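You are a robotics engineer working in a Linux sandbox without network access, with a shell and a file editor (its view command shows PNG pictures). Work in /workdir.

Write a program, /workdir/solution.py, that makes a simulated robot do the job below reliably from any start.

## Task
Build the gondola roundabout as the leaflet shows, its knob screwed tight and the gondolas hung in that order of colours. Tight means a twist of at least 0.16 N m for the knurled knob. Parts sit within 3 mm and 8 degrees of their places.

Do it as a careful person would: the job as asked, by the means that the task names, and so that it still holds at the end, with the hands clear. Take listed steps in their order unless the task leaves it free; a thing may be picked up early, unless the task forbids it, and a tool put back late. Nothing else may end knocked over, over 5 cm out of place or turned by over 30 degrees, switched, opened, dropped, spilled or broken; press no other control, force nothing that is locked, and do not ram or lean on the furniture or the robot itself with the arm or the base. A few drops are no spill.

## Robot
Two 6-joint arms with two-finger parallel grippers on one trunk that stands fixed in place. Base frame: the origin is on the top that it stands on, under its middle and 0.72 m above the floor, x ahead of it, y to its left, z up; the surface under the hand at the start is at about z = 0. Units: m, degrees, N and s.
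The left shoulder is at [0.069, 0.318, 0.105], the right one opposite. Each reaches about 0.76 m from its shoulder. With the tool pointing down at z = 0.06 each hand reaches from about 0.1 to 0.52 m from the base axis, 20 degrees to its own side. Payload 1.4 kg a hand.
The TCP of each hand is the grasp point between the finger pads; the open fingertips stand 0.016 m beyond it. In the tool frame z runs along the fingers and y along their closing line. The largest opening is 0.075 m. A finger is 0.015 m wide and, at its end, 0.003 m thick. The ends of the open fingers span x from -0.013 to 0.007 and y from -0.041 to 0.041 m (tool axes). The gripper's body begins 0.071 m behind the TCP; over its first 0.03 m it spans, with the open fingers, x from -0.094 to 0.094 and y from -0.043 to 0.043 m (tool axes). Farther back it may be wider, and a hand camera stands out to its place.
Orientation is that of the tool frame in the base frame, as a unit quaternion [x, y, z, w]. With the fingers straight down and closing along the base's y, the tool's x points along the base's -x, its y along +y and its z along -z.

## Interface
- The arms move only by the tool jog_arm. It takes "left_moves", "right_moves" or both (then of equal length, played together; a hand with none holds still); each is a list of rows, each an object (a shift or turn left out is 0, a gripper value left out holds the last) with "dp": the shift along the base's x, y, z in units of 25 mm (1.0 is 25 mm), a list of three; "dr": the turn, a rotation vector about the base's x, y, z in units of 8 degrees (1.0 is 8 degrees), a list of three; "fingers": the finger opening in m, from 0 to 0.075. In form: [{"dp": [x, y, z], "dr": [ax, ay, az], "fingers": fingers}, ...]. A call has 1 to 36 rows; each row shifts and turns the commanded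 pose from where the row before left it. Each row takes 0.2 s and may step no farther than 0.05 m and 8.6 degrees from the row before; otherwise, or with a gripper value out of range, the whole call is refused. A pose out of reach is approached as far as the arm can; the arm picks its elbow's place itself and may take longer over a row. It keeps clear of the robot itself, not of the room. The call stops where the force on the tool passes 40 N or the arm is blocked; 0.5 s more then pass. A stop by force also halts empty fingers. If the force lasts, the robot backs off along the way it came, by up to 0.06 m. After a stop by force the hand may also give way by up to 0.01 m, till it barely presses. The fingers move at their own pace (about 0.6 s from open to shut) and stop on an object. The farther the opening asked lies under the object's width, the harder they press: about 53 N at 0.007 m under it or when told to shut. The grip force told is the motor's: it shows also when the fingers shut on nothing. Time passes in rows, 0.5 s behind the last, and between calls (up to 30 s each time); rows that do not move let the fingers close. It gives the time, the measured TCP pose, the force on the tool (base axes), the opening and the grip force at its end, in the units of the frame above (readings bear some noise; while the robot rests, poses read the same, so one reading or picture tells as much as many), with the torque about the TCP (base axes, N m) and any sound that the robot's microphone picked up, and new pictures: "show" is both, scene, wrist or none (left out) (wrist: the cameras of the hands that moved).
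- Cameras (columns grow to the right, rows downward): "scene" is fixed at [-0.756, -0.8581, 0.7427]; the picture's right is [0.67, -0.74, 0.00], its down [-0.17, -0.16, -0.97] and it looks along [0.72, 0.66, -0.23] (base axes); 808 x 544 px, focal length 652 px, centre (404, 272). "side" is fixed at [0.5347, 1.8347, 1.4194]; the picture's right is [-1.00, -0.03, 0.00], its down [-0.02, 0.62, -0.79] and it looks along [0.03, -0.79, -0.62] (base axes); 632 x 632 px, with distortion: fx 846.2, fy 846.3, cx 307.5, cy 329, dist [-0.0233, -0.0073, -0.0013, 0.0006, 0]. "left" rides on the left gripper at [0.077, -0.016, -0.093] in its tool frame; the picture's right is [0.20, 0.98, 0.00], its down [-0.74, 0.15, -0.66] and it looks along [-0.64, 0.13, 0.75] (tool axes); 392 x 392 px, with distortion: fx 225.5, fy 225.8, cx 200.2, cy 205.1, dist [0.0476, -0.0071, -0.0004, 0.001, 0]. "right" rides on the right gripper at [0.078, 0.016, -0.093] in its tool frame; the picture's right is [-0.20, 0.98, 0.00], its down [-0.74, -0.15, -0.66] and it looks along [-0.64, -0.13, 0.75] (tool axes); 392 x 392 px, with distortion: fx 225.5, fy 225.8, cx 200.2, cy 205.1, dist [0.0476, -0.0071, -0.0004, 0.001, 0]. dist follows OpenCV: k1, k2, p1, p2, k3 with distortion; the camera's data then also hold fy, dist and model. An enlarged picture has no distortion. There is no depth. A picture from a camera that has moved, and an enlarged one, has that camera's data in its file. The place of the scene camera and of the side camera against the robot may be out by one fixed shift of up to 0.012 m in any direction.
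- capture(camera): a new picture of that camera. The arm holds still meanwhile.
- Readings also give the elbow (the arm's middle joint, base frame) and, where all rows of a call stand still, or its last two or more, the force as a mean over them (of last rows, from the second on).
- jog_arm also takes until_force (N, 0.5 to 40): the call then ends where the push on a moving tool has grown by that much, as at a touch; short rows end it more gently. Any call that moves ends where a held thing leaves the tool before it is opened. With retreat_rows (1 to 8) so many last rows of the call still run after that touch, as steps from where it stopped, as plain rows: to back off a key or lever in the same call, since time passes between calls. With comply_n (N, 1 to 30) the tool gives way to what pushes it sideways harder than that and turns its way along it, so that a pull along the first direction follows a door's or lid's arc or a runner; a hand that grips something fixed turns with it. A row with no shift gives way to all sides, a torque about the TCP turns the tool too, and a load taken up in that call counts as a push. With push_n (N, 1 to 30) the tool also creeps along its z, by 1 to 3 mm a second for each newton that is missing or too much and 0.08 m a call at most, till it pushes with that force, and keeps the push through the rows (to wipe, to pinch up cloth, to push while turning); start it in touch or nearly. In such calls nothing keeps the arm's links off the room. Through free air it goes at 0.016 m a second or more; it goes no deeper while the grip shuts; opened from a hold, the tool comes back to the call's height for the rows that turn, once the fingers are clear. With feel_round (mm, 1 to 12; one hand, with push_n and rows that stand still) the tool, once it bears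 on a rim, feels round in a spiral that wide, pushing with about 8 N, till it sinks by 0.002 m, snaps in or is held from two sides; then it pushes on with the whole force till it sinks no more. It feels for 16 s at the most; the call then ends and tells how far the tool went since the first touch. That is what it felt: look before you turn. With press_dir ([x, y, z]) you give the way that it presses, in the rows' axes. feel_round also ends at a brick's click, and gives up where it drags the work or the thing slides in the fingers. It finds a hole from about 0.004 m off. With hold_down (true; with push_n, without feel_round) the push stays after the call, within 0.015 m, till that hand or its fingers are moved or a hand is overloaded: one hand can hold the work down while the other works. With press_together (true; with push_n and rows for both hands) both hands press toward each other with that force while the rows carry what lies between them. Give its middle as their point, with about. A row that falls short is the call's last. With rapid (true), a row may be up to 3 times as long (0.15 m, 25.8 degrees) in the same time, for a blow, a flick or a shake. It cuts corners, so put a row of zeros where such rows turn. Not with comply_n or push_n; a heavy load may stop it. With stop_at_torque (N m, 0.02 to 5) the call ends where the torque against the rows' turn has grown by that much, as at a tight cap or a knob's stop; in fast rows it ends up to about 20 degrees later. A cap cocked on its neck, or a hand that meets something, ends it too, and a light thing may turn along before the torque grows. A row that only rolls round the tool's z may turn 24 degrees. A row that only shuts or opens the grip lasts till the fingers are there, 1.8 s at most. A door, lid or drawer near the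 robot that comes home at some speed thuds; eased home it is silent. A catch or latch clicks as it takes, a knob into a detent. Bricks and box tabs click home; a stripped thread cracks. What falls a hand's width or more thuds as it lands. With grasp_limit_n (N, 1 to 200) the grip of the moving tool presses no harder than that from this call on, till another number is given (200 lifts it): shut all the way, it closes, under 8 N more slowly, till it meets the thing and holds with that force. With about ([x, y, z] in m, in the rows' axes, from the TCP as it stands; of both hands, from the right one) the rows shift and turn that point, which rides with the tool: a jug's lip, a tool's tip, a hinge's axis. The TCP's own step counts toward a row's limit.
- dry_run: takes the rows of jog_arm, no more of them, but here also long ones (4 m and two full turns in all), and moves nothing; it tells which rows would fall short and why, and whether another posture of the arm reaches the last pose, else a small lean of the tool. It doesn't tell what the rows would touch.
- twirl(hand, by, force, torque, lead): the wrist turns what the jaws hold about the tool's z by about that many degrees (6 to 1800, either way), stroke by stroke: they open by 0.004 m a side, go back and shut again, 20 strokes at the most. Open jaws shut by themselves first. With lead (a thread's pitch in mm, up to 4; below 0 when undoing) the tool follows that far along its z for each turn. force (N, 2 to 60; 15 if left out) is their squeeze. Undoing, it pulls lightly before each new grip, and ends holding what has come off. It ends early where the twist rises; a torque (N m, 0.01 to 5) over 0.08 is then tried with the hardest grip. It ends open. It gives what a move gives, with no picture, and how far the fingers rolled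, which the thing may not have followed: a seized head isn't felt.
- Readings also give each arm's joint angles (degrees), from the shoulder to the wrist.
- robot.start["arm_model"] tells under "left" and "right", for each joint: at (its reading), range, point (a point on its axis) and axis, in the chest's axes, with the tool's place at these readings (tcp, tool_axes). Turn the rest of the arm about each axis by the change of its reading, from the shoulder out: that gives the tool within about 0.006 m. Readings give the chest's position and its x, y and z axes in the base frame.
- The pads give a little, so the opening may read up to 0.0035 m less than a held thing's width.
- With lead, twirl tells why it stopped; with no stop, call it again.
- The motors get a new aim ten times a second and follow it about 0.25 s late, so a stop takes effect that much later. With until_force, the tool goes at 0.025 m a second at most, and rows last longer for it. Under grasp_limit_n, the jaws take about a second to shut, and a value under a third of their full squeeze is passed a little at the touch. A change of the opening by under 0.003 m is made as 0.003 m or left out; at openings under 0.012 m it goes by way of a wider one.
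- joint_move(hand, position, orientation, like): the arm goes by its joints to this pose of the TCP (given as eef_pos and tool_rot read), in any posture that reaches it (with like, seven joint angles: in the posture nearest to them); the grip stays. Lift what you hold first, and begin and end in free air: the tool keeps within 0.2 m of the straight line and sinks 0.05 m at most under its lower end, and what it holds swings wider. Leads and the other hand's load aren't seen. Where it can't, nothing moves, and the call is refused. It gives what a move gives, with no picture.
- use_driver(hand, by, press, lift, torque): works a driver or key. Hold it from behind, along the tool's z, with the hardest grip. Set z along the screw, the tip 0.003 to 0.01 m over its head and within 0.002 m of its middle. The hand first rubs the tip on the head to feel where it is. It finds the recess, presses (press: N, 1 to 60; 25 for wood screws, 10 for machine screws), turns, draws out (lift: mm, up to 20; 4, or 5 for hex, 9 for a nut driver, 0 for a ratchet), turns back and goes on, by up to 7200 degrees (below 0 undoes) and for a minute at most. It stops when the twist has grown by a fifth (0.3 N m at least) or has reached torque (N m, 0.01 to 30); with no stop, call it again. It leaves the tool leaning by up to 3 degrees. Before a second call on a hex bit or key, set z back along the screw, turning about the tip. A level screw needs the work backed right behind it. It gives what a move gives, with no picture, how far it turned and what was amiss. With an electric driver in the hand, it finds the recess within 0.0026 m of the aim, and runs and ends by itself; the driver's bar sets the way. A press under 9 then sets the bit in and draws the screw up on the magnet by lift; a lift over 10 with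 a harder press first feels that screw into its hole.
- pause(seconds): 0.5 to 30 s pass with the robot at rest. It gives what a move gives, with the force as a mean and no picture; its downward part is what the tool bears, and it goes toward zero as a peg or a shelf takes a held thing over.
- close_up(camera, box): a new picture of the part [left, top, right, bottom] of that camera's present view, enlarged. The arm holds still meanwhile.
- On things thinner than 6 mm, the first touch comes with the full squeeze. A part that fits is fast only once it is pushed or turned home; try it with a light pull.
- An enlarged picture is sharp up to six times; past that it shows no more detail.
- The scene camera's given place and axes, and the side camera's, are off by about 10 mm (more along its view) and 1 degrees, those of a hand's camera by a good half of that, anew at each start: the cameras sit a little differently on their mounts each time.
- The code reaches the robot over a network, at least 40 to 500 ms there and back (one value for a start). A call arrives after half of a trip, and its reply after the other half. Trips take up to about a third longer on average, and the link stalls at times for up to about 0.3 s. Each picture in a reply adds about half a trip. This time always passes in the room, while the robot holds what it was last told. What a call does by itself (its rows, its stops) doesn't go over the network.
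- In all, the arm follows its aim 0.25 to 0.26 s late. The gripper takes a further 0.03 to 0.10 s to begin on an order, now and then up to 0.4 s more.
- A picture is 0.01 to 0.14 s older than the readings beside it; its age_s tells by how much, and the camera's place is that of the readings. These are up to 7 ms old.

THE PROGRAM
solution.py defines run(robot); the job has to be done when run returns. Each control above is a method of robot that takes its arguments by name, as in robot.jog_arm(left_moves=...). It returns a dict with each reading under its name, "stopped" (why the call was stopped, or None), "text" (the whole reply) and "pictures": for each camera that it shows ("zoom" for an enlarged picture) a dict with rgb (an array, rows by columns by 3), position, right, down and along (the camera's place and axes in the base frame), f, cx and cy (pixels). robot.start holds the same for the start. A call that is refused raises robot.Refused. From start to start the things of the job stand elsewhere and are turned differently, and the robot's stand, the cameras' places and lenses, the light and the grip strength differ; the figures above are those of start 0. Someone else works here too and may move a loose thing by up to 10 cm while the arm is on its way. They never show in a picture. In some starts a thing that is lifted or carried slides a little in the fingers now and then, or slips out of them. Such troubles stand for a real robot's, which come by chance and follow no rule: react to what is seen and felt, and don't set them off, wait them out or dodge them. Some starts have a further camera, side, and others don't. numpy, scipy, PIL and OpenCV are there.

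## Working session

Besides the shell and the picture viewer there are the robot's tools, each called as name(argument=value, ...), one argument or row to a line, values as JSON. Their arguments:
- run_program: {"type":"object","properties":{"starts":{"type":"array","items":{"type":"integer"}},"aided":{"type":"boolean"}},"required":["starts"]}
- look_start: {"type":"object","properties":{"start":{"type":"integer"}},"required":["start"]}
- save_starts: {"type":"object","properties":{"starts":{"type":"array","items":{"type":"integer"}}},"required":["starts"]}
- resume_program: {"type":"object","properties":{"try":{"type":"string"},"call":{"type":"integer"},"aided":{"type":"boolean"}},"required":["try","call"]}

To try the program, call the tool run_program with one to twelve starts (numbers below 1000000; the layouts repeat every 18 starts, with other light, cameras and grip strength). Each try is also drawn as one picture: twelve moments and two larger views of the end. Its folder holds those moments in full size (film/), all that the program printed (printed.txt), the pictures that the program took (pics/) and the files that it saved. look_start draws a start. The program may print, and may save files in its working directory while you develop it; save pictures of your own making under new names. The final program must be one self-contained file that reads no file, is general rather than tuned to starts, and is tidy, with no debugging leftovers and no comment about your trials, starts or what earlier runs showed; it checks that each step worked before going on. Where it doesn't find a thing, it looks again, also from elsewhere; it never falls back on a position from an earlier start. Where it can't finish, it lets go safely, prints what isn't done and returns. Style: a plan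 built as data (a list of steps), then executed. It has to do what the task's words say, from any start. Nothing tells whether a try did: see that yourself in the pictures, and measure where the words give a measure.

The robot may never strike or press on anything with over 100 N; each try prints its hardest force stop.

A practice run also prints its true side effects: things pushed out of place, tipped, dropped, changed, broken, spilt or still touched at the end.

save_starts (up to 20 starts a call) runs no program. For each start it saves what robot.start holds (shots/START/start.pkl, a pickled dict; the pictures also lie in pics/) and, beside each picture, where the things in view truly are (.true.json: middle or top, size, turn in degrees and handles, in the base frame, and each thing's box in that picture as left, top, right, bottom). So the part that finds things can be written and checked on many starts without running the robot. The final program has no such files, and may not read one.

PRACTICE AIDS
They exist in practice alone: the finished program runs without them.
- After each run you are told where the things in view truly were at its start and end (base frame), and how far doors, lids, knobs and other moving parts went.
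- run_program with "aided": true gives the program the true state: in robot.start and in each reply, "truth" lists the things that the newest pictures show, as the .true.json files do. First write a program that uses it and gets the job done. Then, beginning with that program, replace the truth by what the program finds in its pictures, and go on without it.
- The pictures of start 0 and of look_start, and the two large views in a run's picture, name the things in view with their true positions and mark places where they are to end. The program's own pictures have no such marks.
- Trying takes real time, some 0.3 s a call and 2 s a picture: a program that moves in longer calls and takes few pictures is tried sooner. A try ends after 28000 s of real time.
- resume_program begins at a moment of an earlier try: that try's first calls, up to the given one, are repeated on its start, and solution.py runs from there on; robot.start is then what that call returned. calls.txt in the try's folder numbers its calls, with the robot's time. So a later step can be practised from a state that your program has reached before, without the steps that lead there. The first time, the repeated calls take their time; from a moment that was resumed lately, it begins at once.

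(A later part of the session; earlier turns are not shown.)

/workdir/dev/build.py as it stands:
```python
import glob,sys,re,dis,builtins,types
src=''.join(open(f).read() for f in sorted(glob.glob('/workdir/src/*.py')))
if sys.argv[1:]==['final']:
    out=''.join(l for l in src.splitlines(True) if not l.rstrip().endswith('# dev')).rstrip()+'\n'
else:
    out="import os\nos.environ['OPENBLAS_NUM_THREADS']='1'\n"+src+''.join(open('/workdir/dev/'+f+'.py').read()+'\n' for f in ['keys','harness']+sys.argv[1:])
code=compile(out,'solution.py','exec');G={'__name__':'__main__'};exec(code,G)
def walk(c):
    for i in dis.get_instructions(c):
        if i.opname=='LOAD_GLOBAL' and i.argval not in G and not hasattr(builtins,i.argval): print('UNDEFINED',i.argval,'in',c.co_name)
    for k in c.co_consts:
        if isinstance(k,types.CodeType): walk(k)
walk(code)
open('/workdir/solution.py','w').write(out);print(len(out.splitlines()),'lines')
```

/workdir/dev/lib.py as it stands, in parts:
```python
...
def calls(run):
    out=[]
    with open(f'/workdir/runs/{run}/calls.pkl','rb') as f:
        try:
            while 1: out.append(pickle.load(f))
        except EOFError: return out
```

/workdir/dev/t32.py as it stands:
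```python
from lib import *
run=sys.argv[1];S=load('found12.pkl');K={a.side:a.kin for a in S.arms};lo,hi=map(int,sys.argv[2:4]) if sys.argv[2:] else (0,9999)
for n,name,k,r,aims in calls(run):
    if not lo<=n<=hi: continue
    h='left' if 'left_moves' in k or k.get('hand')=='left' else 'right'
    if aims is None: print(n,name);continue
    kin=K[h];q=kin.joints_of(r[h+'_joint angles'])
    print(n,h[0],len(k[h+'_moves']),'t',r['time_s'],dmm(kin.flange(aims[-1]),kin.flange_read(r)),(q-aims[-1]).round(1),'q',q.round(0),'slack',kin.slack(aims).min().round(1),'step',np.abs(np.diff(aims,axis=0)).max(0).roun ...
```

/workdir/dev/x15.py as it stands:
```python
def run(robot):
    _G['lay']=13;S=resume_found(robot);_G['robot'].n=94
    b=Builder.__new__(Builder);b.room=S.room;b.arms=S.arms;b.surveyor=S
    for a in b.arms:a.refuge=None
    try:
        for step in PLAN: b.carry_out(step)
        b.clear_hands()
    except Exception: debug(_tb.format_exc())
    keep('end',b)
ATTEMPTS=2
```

resume_program(
  try="017_start13",
  call=94,
  aided=true,
)

```text
start 13: the program ran to its end; ended at 2162 s after 962 calls; force stops 0; side effects: none; picture: runs/035_start13/film.png
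truly, at the start (base frame, m): roundabout base middle [0.31, 0.145, 0.098], turned -90.0 degrees; toy fir middle [0.468, 0.295, 0.035], turned 119.0 degrees; toy fir middle [0.364, 0.544, 0.035], turned 77.0 degrees; red slalom flag middle [0.415, 0.364, 0.041], turned -90.0 degrees; blue slalom flag middle [0.415, 0.296, 0.041], turned -90.0 degrees; station house middle [0.27, 0.495, 0.024], turned 92.0 degrees; station roof middle [0.23, 0.39, 0.02], turned -90.0 degrees; long mast sleeve middle [0.104, 0.453, 0.018], turned -176.0 degrees; short mast sleeve middle [0.242, -0.338, 0.021], turned -45.0 degrees; bearing ring middle [0.243, -0.283, 0.014], turned -162.0 degrees; lift wheel middle [0.36, -0.34, 0.021], turned -90.0 degrees; red gondola middle [0.273, 0.29, 0.046], turned 28.0 degrees; yellow gondola middle [0.279, -0.154, 0.046], turned -72.0 degrees; blue gondola middle [0.453, 0.488, 0.046], turned 148.0 degrees; green gondola middle [0.373, -0.183, 0.046], turned -68.0 degrees; orange gondola middle [0.348, 0.288, 0.046], turned 6.0 degrees
truly, at the end (base frame, m): roundabout base middle [0.31, 0.145, 0.098], turned -90.0 degrees; toy fir middle [0.388, 0.067, 0.054], turned 116.0 degrees; toy fir middle [0.389, 0.223, 0.054], turned 36.0 degrees; red slalom flag middle [0.232, 0.223, 0.051], turned -91.0 degrees; blue slalom flag middle [0.232, 0.067, 0.051], turned -91.0 degrees; station house middle [0.31, 0.145, 0.046], turned 14.0 degrees; station roof middle [0.31, 0.145, 0.072], turned 178.0 degrees; long mast sleeve middle [0.31, 0.146, 0.101], turned 43.0 degrees; short mast sleeve middle [0.311, 0.145, 0.131], turned 51.0 degrees; bearing ring middle [0.311, 0.145, 0.147], turned -120.0 degrees; lift wheel middle [0.311, 0.145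, 0.164], turned -31.0 degrees; red gondola middle [0.244, 0.185, 0.136], turned -14.0 degrees; yellow gondola middle [0.244, 0.108, 0.136], turned 3.0 degrees; blue gondola middle [0.31, 0.07, 0.137], turned 50.0 degrees; green gondola middle [0.378, 0.106, 0.137], turned -37.0 degrees; orange gondola middle [0.376, 0.182, 0.137], turned 51.0 degrees
Hang(name='blue gondola', fork=0): the left arm finds no free way
```

```bash
cd /workdir; cat runs/035_start13/log.txt | grep -E "=====|TROUBLE|TRUTH|NOTE|inspect|hinder|lost" | cut -c1-200 | head -90; tail -22 runs/035_start13/log.txt | cut -c1-200
```

```text
[94 t0 c1] ===== Plug(name='blue flag', socket='near right') 0
[106 t326 c2] TRUTH moved blue slalom flag [0.413, 0.295, 0.078] [0.374, 0.12, 0.184] -96.0 17
[107 t329 c2] TRUTH moved blue slalom flag [0.374, 0.12, 0.184] [0.235, 0.066, 0.084] -91.0 2
[128 t360 c4] inspect blue flag 0.499 1.586
[128 t360 c4] ===== Plug(name='red flag', socket='near left') 0
[141 t384 c5] TRUTH moved red slalom flag [0.413, 0.365, 0.075] [0.37, 0.252, 0.154] -89.0 5
[142 t387 c5] TRUTH moved red slalom flag [0.37, 0.252, 0.154] [0.233, 0.222, 0.082] -91.0 2
[165 t420 c6] inspect red flag 0.416 2.081
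[165 t420 c6] ===== Plug(name='fir 1', socket='far right') 0
[176 t443 c8] TRUTH moved toy fir [0, 0, 0] [0.338, 0.044, 0.176] 105.0 7
[177 t445 c8] TRUTH moved toy fir [0, 0, 0] [0.386, 0.065, 0.088] 115.0 0
[197 t476 c11] inspect fir 1 0.281 3.151
[197 t476 c11] ===== Plug(name='fir 2', socket='far left') 0
[211 t504 c13] TRUTH moved toy fir [0, 0, 0] [0.421, 0.347, 0.118] 49.0 5
[212 t507 c13] TRUTH moved toy fir [0, 0, 0] [0.388, 0.225, 0.083] 31.0 1
[233 t536 c15] inspect fir 2 0.585 2.798
[233 t536 c15] ===== SlideOnMast(name='house', height=21, yaw=0) 0
[246 t562 c16] TRUTH moved station house [0.266, 0.494, 0.059] [0.356, 0.223, 0.218] 34.0 5
[247 t564 c16] TRUTH moved station house [0.356, 0.223, 0.218] [0.309, 0.149, 0.219] 11.0 1
[260 t584 c18] TRUTH moved station house [0.31, 0.145, 0.196] [0.309, 0.145, 0.095] 14.0 0
[267 t594 c18] inspect house 0.683 0.123
[267 t594 c18] ===== SlideOnMast(name='roof', height=51, yaw=0) 0
[279 t618 c19] TRUTH moved station roof [0.231, 0.391, 0.059] [0.336, 0.25, 0.227] -150.0 6
[280 t620 c19] TRUTH moved station roof [0.336, 0.25, 0.227] [0.312, 0.148, 0.217] 177.0 0
[291 t636 c21] TRUTH moved station roof [0.311, 0.145, 0.193] [0.31, 0.145, 0.098] 178.0 0
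[297 t647 c21] inspect roof 0.555 0.138
[297 t647 c21] ===== SlideOnMast(name='long sleeve', height=73, yaw=0) 0
[306 t670 c22] TRUTH moved long mast sleeve [0.102, 0.452, 0.056] [0.314, 0.255, 0.205] 73.0 2
[307 t672 c22] TRUTH moved long mast sleeve [0.314, 0.255, 0.205] [0.308, 0.148, 0.223] 44.0 0
[319 t691 c23] TRUTH moved long mast sleeve [0.31, 0.144, 0.2] [0.309, 0.145, 0.101] 42.0 0
[325 t702 c24] inspect long sleeve 0.559 1.228
[325 t702 c24] ===== SlideOnMast(name='short sleeve', height=109, yaw=0) 0
[337 t726 c27] TRUTH moved short mast sleeve [0.243, -0.338, 0.06] [0.319, -0.237, 0.109] -15.0 7
[338 t729 c27] TRUTH moved short mast sleeve [0.319, -0.237, 0.109] [0.263, -0.044, 0.063] 30.0 0
[353 t759 c28] TRUTH moved short mast sleeve [0.264, -0.039, 0.056] [0.32, 0.093, 0.207] 41.0 2
[387 t805 c31] TRUTH moved short mast sleeve [0.311, 0.145, 0.193] [0.311, 0.145, 0.131] 52.0 0
[394 t820 c31] inspect short sleeve 1.053 0.04
[394 t820 c31] ===== SlideOnMast(name='ring', height=133, yaw=0) 0
[411 t860 c33] TRUTH moved bearing ring [0.242, -0.28, 0.042] [0.31, 0.145, 0.211] -122.0 0
[433 t898 c34] inspect ring 0.977 0.178
[433 t898 c34] ===== SlideOnMast(name='wheel', height=142, yaw=-90) 0
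[448 t935 c44] TRUTH moved lift wheel [0.335, -0.337, 0.061] [0.44, -0.14, 0.206] -64.0 27
[449 t938 c44] TRUTH moved lift wheel [0.44, -0.14, 0.206] [0.363, -0.062, 0.065] -57.0 1
[469 t975 c45] TRUTH moved lift wheel [0.36, -0.059, 0.054] [0.355, 0.045, 0.293] -41.0 20
[470 t977 c45] TRUTH moved lift wheel [0.355, 0.045, 0.293] [0.312, 0.144, 0.218] -31.0 0
[493 t1010 c49] inspect wheel 0.388 0.087
[493 t1010 c49] ===== StartOnThread(name='knob', height=174.5, yaw=0) 0
[541 t1093 c54] inspect knob 0.194 0.205
[541 t1093 c54] ===== Tighten(name='knob', height=166, twist=0.16) 0
[685 t1438 c60] NOTE stopped stopped in row 5 (left hand): the torque grew by the amount asked; the commanded pose is now the measured one
[685 t1438 c60] NOTE stopped in row 5 (left hand) the torque grew by the amount asked; the commanded pose is now the measured one
[685 t1438 c60] hindered stopped in row 5 (left hand): the torque grew by the amount asked; the commanded pose is now the measured one None 0.385
[706 t1473 c61] inspect knob 1.482 1.862
[706 t1473 c61] ===== Hang(name='blue gondola', fork=0) 0
[717 t1511 c87] TROUBLE the left arm finds no free way
[717 t1511 c87] ===== Hang(name='blue gondola', fork=0) 1
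[720 t1531 c88] TRUTH moved blue gondola [0.47, 0.446, 0.128] [0.433, 0.102, 0.183] 109.0 9
[721 t1534 c88] TRUTH moved blue gondola [0.433, 0.102, 0.183] [0.265, -0.048, 0.092] 75.0 1
[722 t1536 c88] TRUTH moved blue gondola [0.265, -0.048, 0.092] [0.266, -0.05, 0.047] 75.0 1
[796 t1714 c97] TRUTH moved blue gondola [0.291, -0.027, 0.143] [0.309, 0.03, 0.143] 50.0 1
[822 t1758 c107] inspect blue gondola 1.221 0.618
[822 t1758 c107] ===== Hang(name='yellow gondola', fork=1) 0
[839 t1805 c118] TRUTH moved yellow gondola [0.278, -0.151, 0.086] [0.213, 0.084, 0.144] 3.0 1
[868 t1848 c124] inspect yellow gondola 0.586 0.259
[868 t1848 c124] ===== Hang(name='red gondola', fork=2) 0
[881 t1880 c133] TRUTH moved red gondola [0.284, 0.266, 0.14] [0.194, 0.213, 0.135] -22.0 7
[916 t1923 c138] inspect red gondola 1.595 0.216
[916 t1923 c138] ===== Hang(name='purple gondola', fork=3) 0
[958 t1991 c147] inspect purple gondola 0.927 0.451
[958 t1991 c147] ===== Hang(name='orange gondola', fork=4) 0
[969 t2016 c151] TRUTH moved orange gondola [0.346, 0.288, 0.082] [0.393, 0.25, 0.152] 38.0 2
[1001 t2059 c157] inspect orange gondola 1.851 0.325
[1001 t2059 c157] ===== Hang(name='green gondola', fork=5) 0
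[1018 t2099 c161] TRUTH moved green gondola [0.372, -0.181, 0.082] [0.41, -0.01, 0.187] -45.0 6
[1019 t2102 c161] TRUTH moved green gondola [0.41, -0.01, 0.187] [0.406, 0.085, 0.145] -33.0 2
[1050 t2144 c168] inspect green gondola 2.055 0.513
[1017 t2096 c161] regain left False [ 0.022  0.258  0.195  0.591  0.02  -0.004]
[1018 t2099 c161] TRUTH moved green gondola [0.372, -0.181, 0.082] [0.41, -0.01, 0.187] -45.0 6
[1019 t2102 c161] TRUTH moved green gondola [0.41, -0.01, 0.187] [0.406, 0.085, 0.145] -33.0 2
[1020 t2103 c161] regain right False [-0.007  0.011 -0.01   0.005  0.13  -0.031]
[1023 t2111 c165] measure [(0.83, 0.43), (0.83, 0.46)] [-1.39, -2.11, 2.6] mm [-0.57, 0.45, 3.53] deg [[1.4, 0.9, 0.4], [-0.3, -2.1, 2.1]] [-2.8  1.2 -0.1]
[1023 t2111 c165]   miss [12.985 -3.411 -3.836] 4.277
[1027 t2118 c165] measure [(0.8, 0.5)] [-0.05, -0.6, 0.98] mm [-0.45, 0.17, 0.05] deg [[0.0, 0.0, 0.2], [0.1, -0.2, 1.1]] [-0.1 -0.4 -0.1]
[1027 t2118 c165]   miss [ 0.783 -0.329  0.054] 0.543
[1030 t2121 c165] measure [(0.76, 0.44)] [0.4, -0.42, -0.33] mm [-0.24, -0.21, 1.95] deg [[-0.1, -0.1, 0.1], [0.1, 0.3, -0.2]] [-0.   0.   0.2]
[1030 t2121 c165] entered [13.019 -0.326 -3.035] [0.97, -0.77, 0.66] [-0.01, 0.02, -0.02]
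[1033 t2125 c166] measure [(0.76, 0.47)] [-0.24, 1.88, -0.34] mm [0.99, -0.05, -0.69] deg [[-0.1, -0.1, -0.1], [0.1, 0.5, -0.3]] [-0.1  0.2  0.3]
[1033 t2125 c166]   miss [ 1.707 -0.967 -0.615] 1.568
[1041 t2134 c166] measure [(0.76, 0.52)] [0.21, 0.24, 0.65] mm [0.24, -0.08, -1.3] deg [[0.0, 0.0, -0.0], [0.1, -0.0, 0.6]] [ 0. -0.  0.]
[1041 t2134 c166]   miss [ 0.653 -0.057  0.151] 1.523
[1044 t2137 c166] measure [(0.75, 0.48)] [0.19, -0.4, 0.02] mm [-0.08, -0.08, -1.21] deg [[0.1, 0.1, 0.1], [0.0, 0.1, -0.2]] [0.  0.2 0.2]
[1044 t2137 c166] low [ 0.631 -0.252 -0.023] [0.73, -0.62, 0.77] [0.05, 0.02, 0.03]
[1047 t2142 c167] regain right False [-0.031 -0.032  0.015 -0.019 -0.098  0.034]
[1049 t2144 c167] sight wheel 0.464 0.52 0.857 0.585 [0.81, 3.56, 1.92] mm [2.93, 2.09, -0.33] deg
[1050 t2144 c168] sight green gondola 0.8 0.8 1.0 1.123 [2.47, -2.07, -0.56] mm [-0.16, -0.49, -0.0] deg
[1050 t2144 c168] inspect green gondola 2.055 0.513
[1051 t2147 c168] regain left False [-0.033  0.055 -0.035  0.255  0.007 -0.025]
[1054 t2153 c168] regain right False [ 0.043 -0.041  0.039  0.011 -0.035 -0.001]
```

View /workdir/runs/035_start13/film.png

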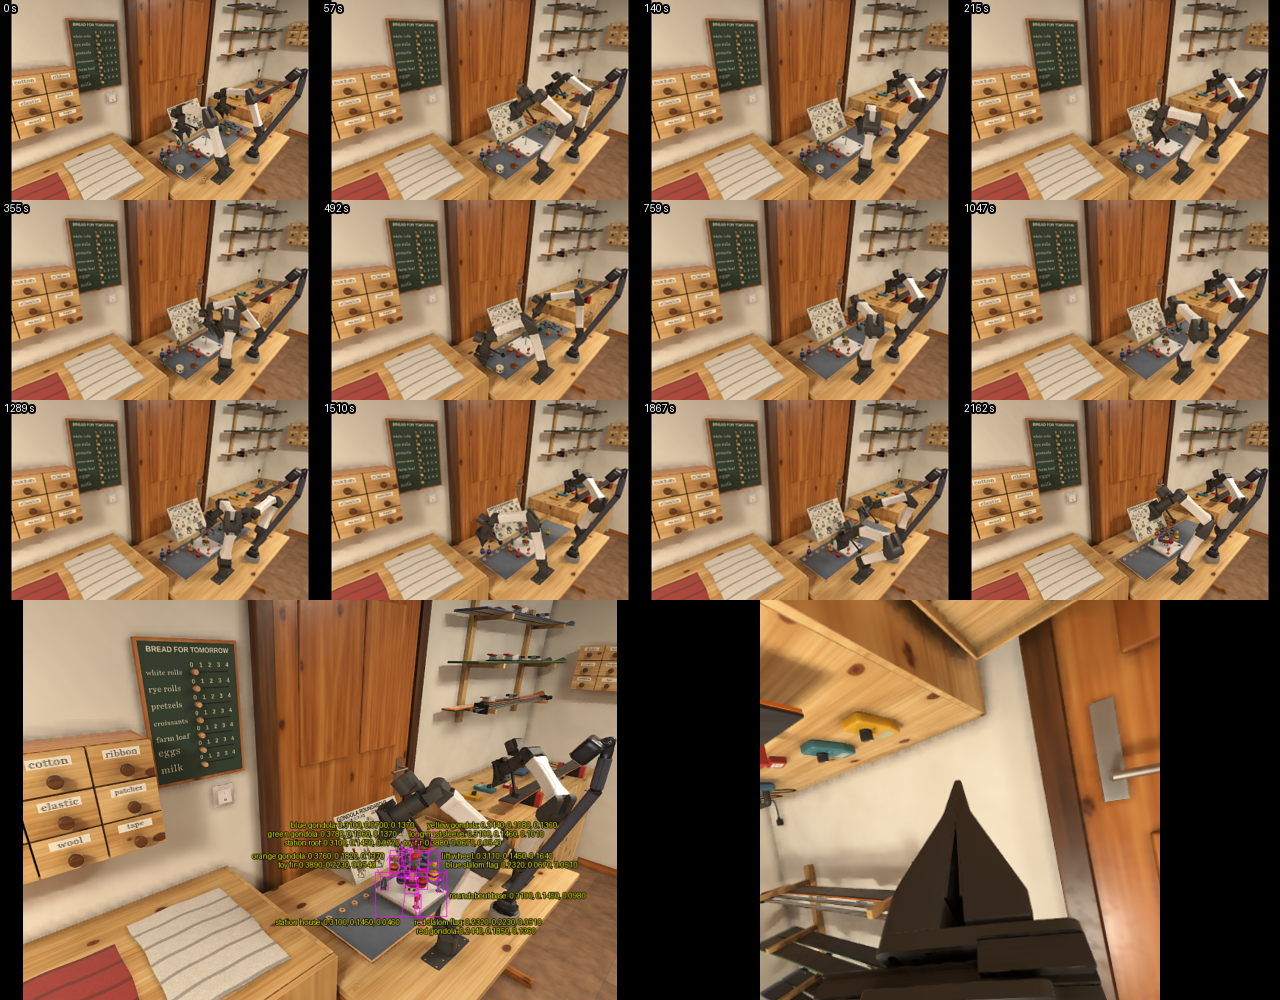

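```bash
cd /workdir
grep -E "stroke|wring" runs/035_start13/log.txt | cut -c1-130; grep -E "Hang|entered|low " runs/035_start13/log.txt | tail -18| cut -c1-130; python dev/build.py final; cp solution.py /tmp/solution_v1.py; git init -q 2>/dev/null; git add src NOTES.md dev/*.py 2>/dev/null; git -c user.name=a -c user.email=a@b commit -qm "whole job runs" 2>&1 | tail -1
```

```text
[553 t1116 c55] stroke True 174.614 -46.864 [-0.53, 0.44, 0.21] [-0.07, 0.3, 0.08]
[560 t1134 c55] stroke True 174.339 -47.647 [-0.43, -0.29, -0.43] [0.04, 0.22, 0.03]
[567 t1151 c55] stroke True 174.077 -47.296 [-0.49, 0.0, 0.28] [-0.01, 0.22, 0.06]
[574 t1168 c55] stroke True 173.676 -47.205 [-0.71, -0.58, -0.21] [0.06, 0.2, 0.08]
[581 t1184 c56] stroke True 173.21 -47.19 [-0.16, 0.11, -0.13] [0.06, 0.24, 0.05]
[587 t1200 c56] stroke True 173.032 -47.652 [-1.19, -0.68, -0.27] [0.01, 0.09, 0.08]
[593 t1214 c56] stroke True 172.609 -47.329 [-0.77, -0.9, -0.29] [0.07, 0.18, 0.08]
[599 t1230 c56] stroke True 172.199 -47.359 [0.03, -0.79, -0.16] [0.02, 0.15, 0.08]
[606 t1247 c57] stroke True 171.918 -47.296 [-0.46, 0.32, -0.01] [-0.14, 0.17, 0.01]
[612 t1262 c57] stroke True 171.596 -46.698 [-0.31, 0.11, 0.3] [0.06, 0.25, 0.07]
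[619 t1279 c57] stroke True 171.19 -47.067 [-0.51, 0.54, 0.47] [0.0, 0.23, 0.05]
[625 t1294 c57] stroke True 170.937 -47.14 [-0.56, -0.22, 0.47] [0.02, 0.11, 0.06]
[631 t1309 c58] stroke True 170.556 -47.141 [-0.4, -0.13, 0.19] [0.0, 0.23, 0.02]
[638 t1326 c58] stroke True 170.235 -47.558 [-0.52, -0.22, 0.31] [0.02, 0.19, 0.03]
[644 t1342 c58] stroke True 169.606 -47.192 [-0.44, -0.41, 0.09] [0.04, 0.24, 0.04]
[651 t1358 c59] stroke True 169.345 -48.14 [-0.5, -1.5, -0.14] [0.06, 0.16, 0.06]
[658 t1374 c59] stroke True 169.135 -47.405 [-0.57, -0.21, 0.17] [0.02, 0.08, 0.07]
[664 t1390 c59] stroke True 168.676 -46.986 [-0.08, -0.35, 0.07] [0.11, 0.26, 0.05]
[671 t1407 c59] stroke True 168.632 -47.138 [0.1, 0.06, -0.1] [0.02, 0.24, 0.05]
[678 t1425 c60] stroke True 167.246 -47.571 [-1.21, 0.58, 0.02] [0.03, 0.14, 0.04]
[686 t1439 c60] stroke False 167.679 42.809 [0.3, -1.1, 0.8] [0.07, 0.01, -0.01]
[687 t1441 c60] wring [0.17, 0.09, -0.08] [-0.19, -0.13, 0.06] 0.06 33.0
[688 t1442 c60] wring [0.4, -0.2, 0.34] [-0.23, -0.16, 0.04] 0.06 33.2
[689 t1444 c60] wring [0.65, -0.29, -0.1] [-0.2, -0.11, -0.01] 0.06 32.7
[690 t1446 c60] wring [1.03, -0.63, 0.43] [-0.04, 0.07, 0.07] 0.06 32.3
[691 t1448 c60] wring [0.54, -0.98, 0.01] [-0.08, -0.11, 0.01] 0.06 32.1
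[698 t1462 c60] stroke True 166.796 -46.468 [-0.95, -0.3, 0.22] [0.02, 0.13, 0.32]
[699 t1464 c60] wring [-1.13, 0.03, 0.23] [0.02, 0.09, 0.29] 0.06 33.2
[700 t1466 c60] wring [-1.42, -0.43, 0.07] [0.14, 0.07, 0.33] 0.06 33.5
[830 t1788 c118] sight yellow gondola 0.829 0.861 0.951 1.327 [-2.17, 0.41, 0.17] mm [-0.37, -0.23, -0.0] deg
[839 t1805 c118] TRUTH moved yellow gondola [0.278, -0.151, 0.086] [0.213, 0.084, 0.144] 3.0 1
[850 t1824 c122] entered [13.514  1.247 -1.099] [-0.19, -1.29, 1.04] [0.01, -0.08, 0.02]
[862 t1837 c123] low [-0.119 -0.569  1.842] [0.23, -0.9, 0.53] [0.0, -0.01, 0.01]
[868 t1848 c124] sight yellow gondola 0.801 0.828 0.957 1.117 [0.15, -0.12, -0.6] mm [-0.18, -0.19, -0.01] deg
[868 t1848 c124] inspect yellow gondola 0.586 0.259
[868 t1848 c124] ===== Hang(name='red gondola', fork=2) 0
[898 t1900 c136] entered [15.202  1.734 -1.667] [-0.74, -0.13, -1.16] [0.0, 0.0, 0.01]
[910 t1914 c137] low [ 1.911 -0.03   0.096] [0.55, -0.28, 0.69] [0.03, 0.02, 0.03]
[916 t1923 c138] ===== Hang(name='purple gondola', fork=3) 0
[943 t1970 c144] entered [12.372  0.366 -0.753] [0.84, 0.63, 0.65] [0.0, 0.01, -0.04]
[952 t1979 c145] low [0.373 0.859 0.09 ] [1.1, 0.16, 0.46] [0.0, 0.04, -0.03]
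[958 t1991 c147] ===== Hang(name='orange gondola', fork=4) 0
[981 t2034 c155] entered [14.712 -1.89  -3.377] [1.22, -0.37, 0.35] [0.0, -0.02, -0.02]
[995 t2050 c156] low [-1.771 -0.105 -0.065] [0.87, -0.6, 0.36] [-0.01, 0.01, 0.04]
[1001 t2059 c157] ===== Hang(name='green gondola', fork=5) 0
[1030 t2121 c165] entered [13.019 -0.326 -3.035] [0.97, -0.77, 0.66] [-0.01, 0.02, -0.02]
[1044 t2137 c166] low [ 0.631 -0.252 -0.023] [0.73, -0.62, 0.77] [0.05, 0.02, 0.03]
2364 lines
bash: line 356: git: command not found
```

```bash
cd /workdir && wc -l src/*.py && ls dev runs | head -120
```

```text
   244 src/a_geometry.py
   151 src/b_views.py
   103 src/c_shapes.py
   211 src/d_parts.py
   243 src/e_fitting.py
   249 src/f_finding.py
   121 src/g_room.py
   300 src/h_arm.py
   157 src/i_survey.py
   137 src/j_grasps.py
   207 src/k_handling.py
   270 src/l_steps.py
  2393 total
dev:
ba.pkl
ba0.py
ba1.py
ba2.pkl
ba2.py
base0.py
build.py
cal0.pkl
cal5.pkl
cands.pkl
dimfit.py
dims.py
found0.pkl
found1.pkl
found10.pkl
found11.pkl
found12.pkl
found13.pkl
found14.pkl
found15.pkl
found16.pkl
found17.pkl
found2.pkl
found3.pkl
found4.pkl
found5.pkl
found6.pkl
found7.pkl
found8.pkl
found9.pkl
guard.pkl
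harness.py
keys.py
kin.py
kin0.py
lay.py
lib.py
m.png
m0.png
m2.png
m9.png
mont.py
o1.txt
o2.txt
sift_cal.py
sub.py
sv.py
t1.py
t10.py
t11.py
t12.py
t13.py
t14.py
t15.py
t16.py
t17.py
t18.py
t19.py
t2.py
t20.py
t21.py
t22.py
t23.py
t24.py
t25.py
t26.py
t27.py
t28.py
t29.py
t3.py
t30.py
t31.py
t32.py
t33.py
t4.py
t5.py
t6.py
t7.py
t8.py
t9.py
toolerr.pkl
x1.py
x10.py
x11.py
x12.py
x13.py
x14.py
x15.py
x2.py
x3.py
x4.py
x5.py
x6.py
x7.py
x8.py
x9.py
xa.py

runs:
002_start0
003_start0
004_start0
005_start12
005_start7
006_start12
006_start7
007_start0
008_start0
008_start1
008_start2
008_start3
008_start4
008_start5
008_start6
008_start7
008_start8
009_start0
009_start2
009_start4
```

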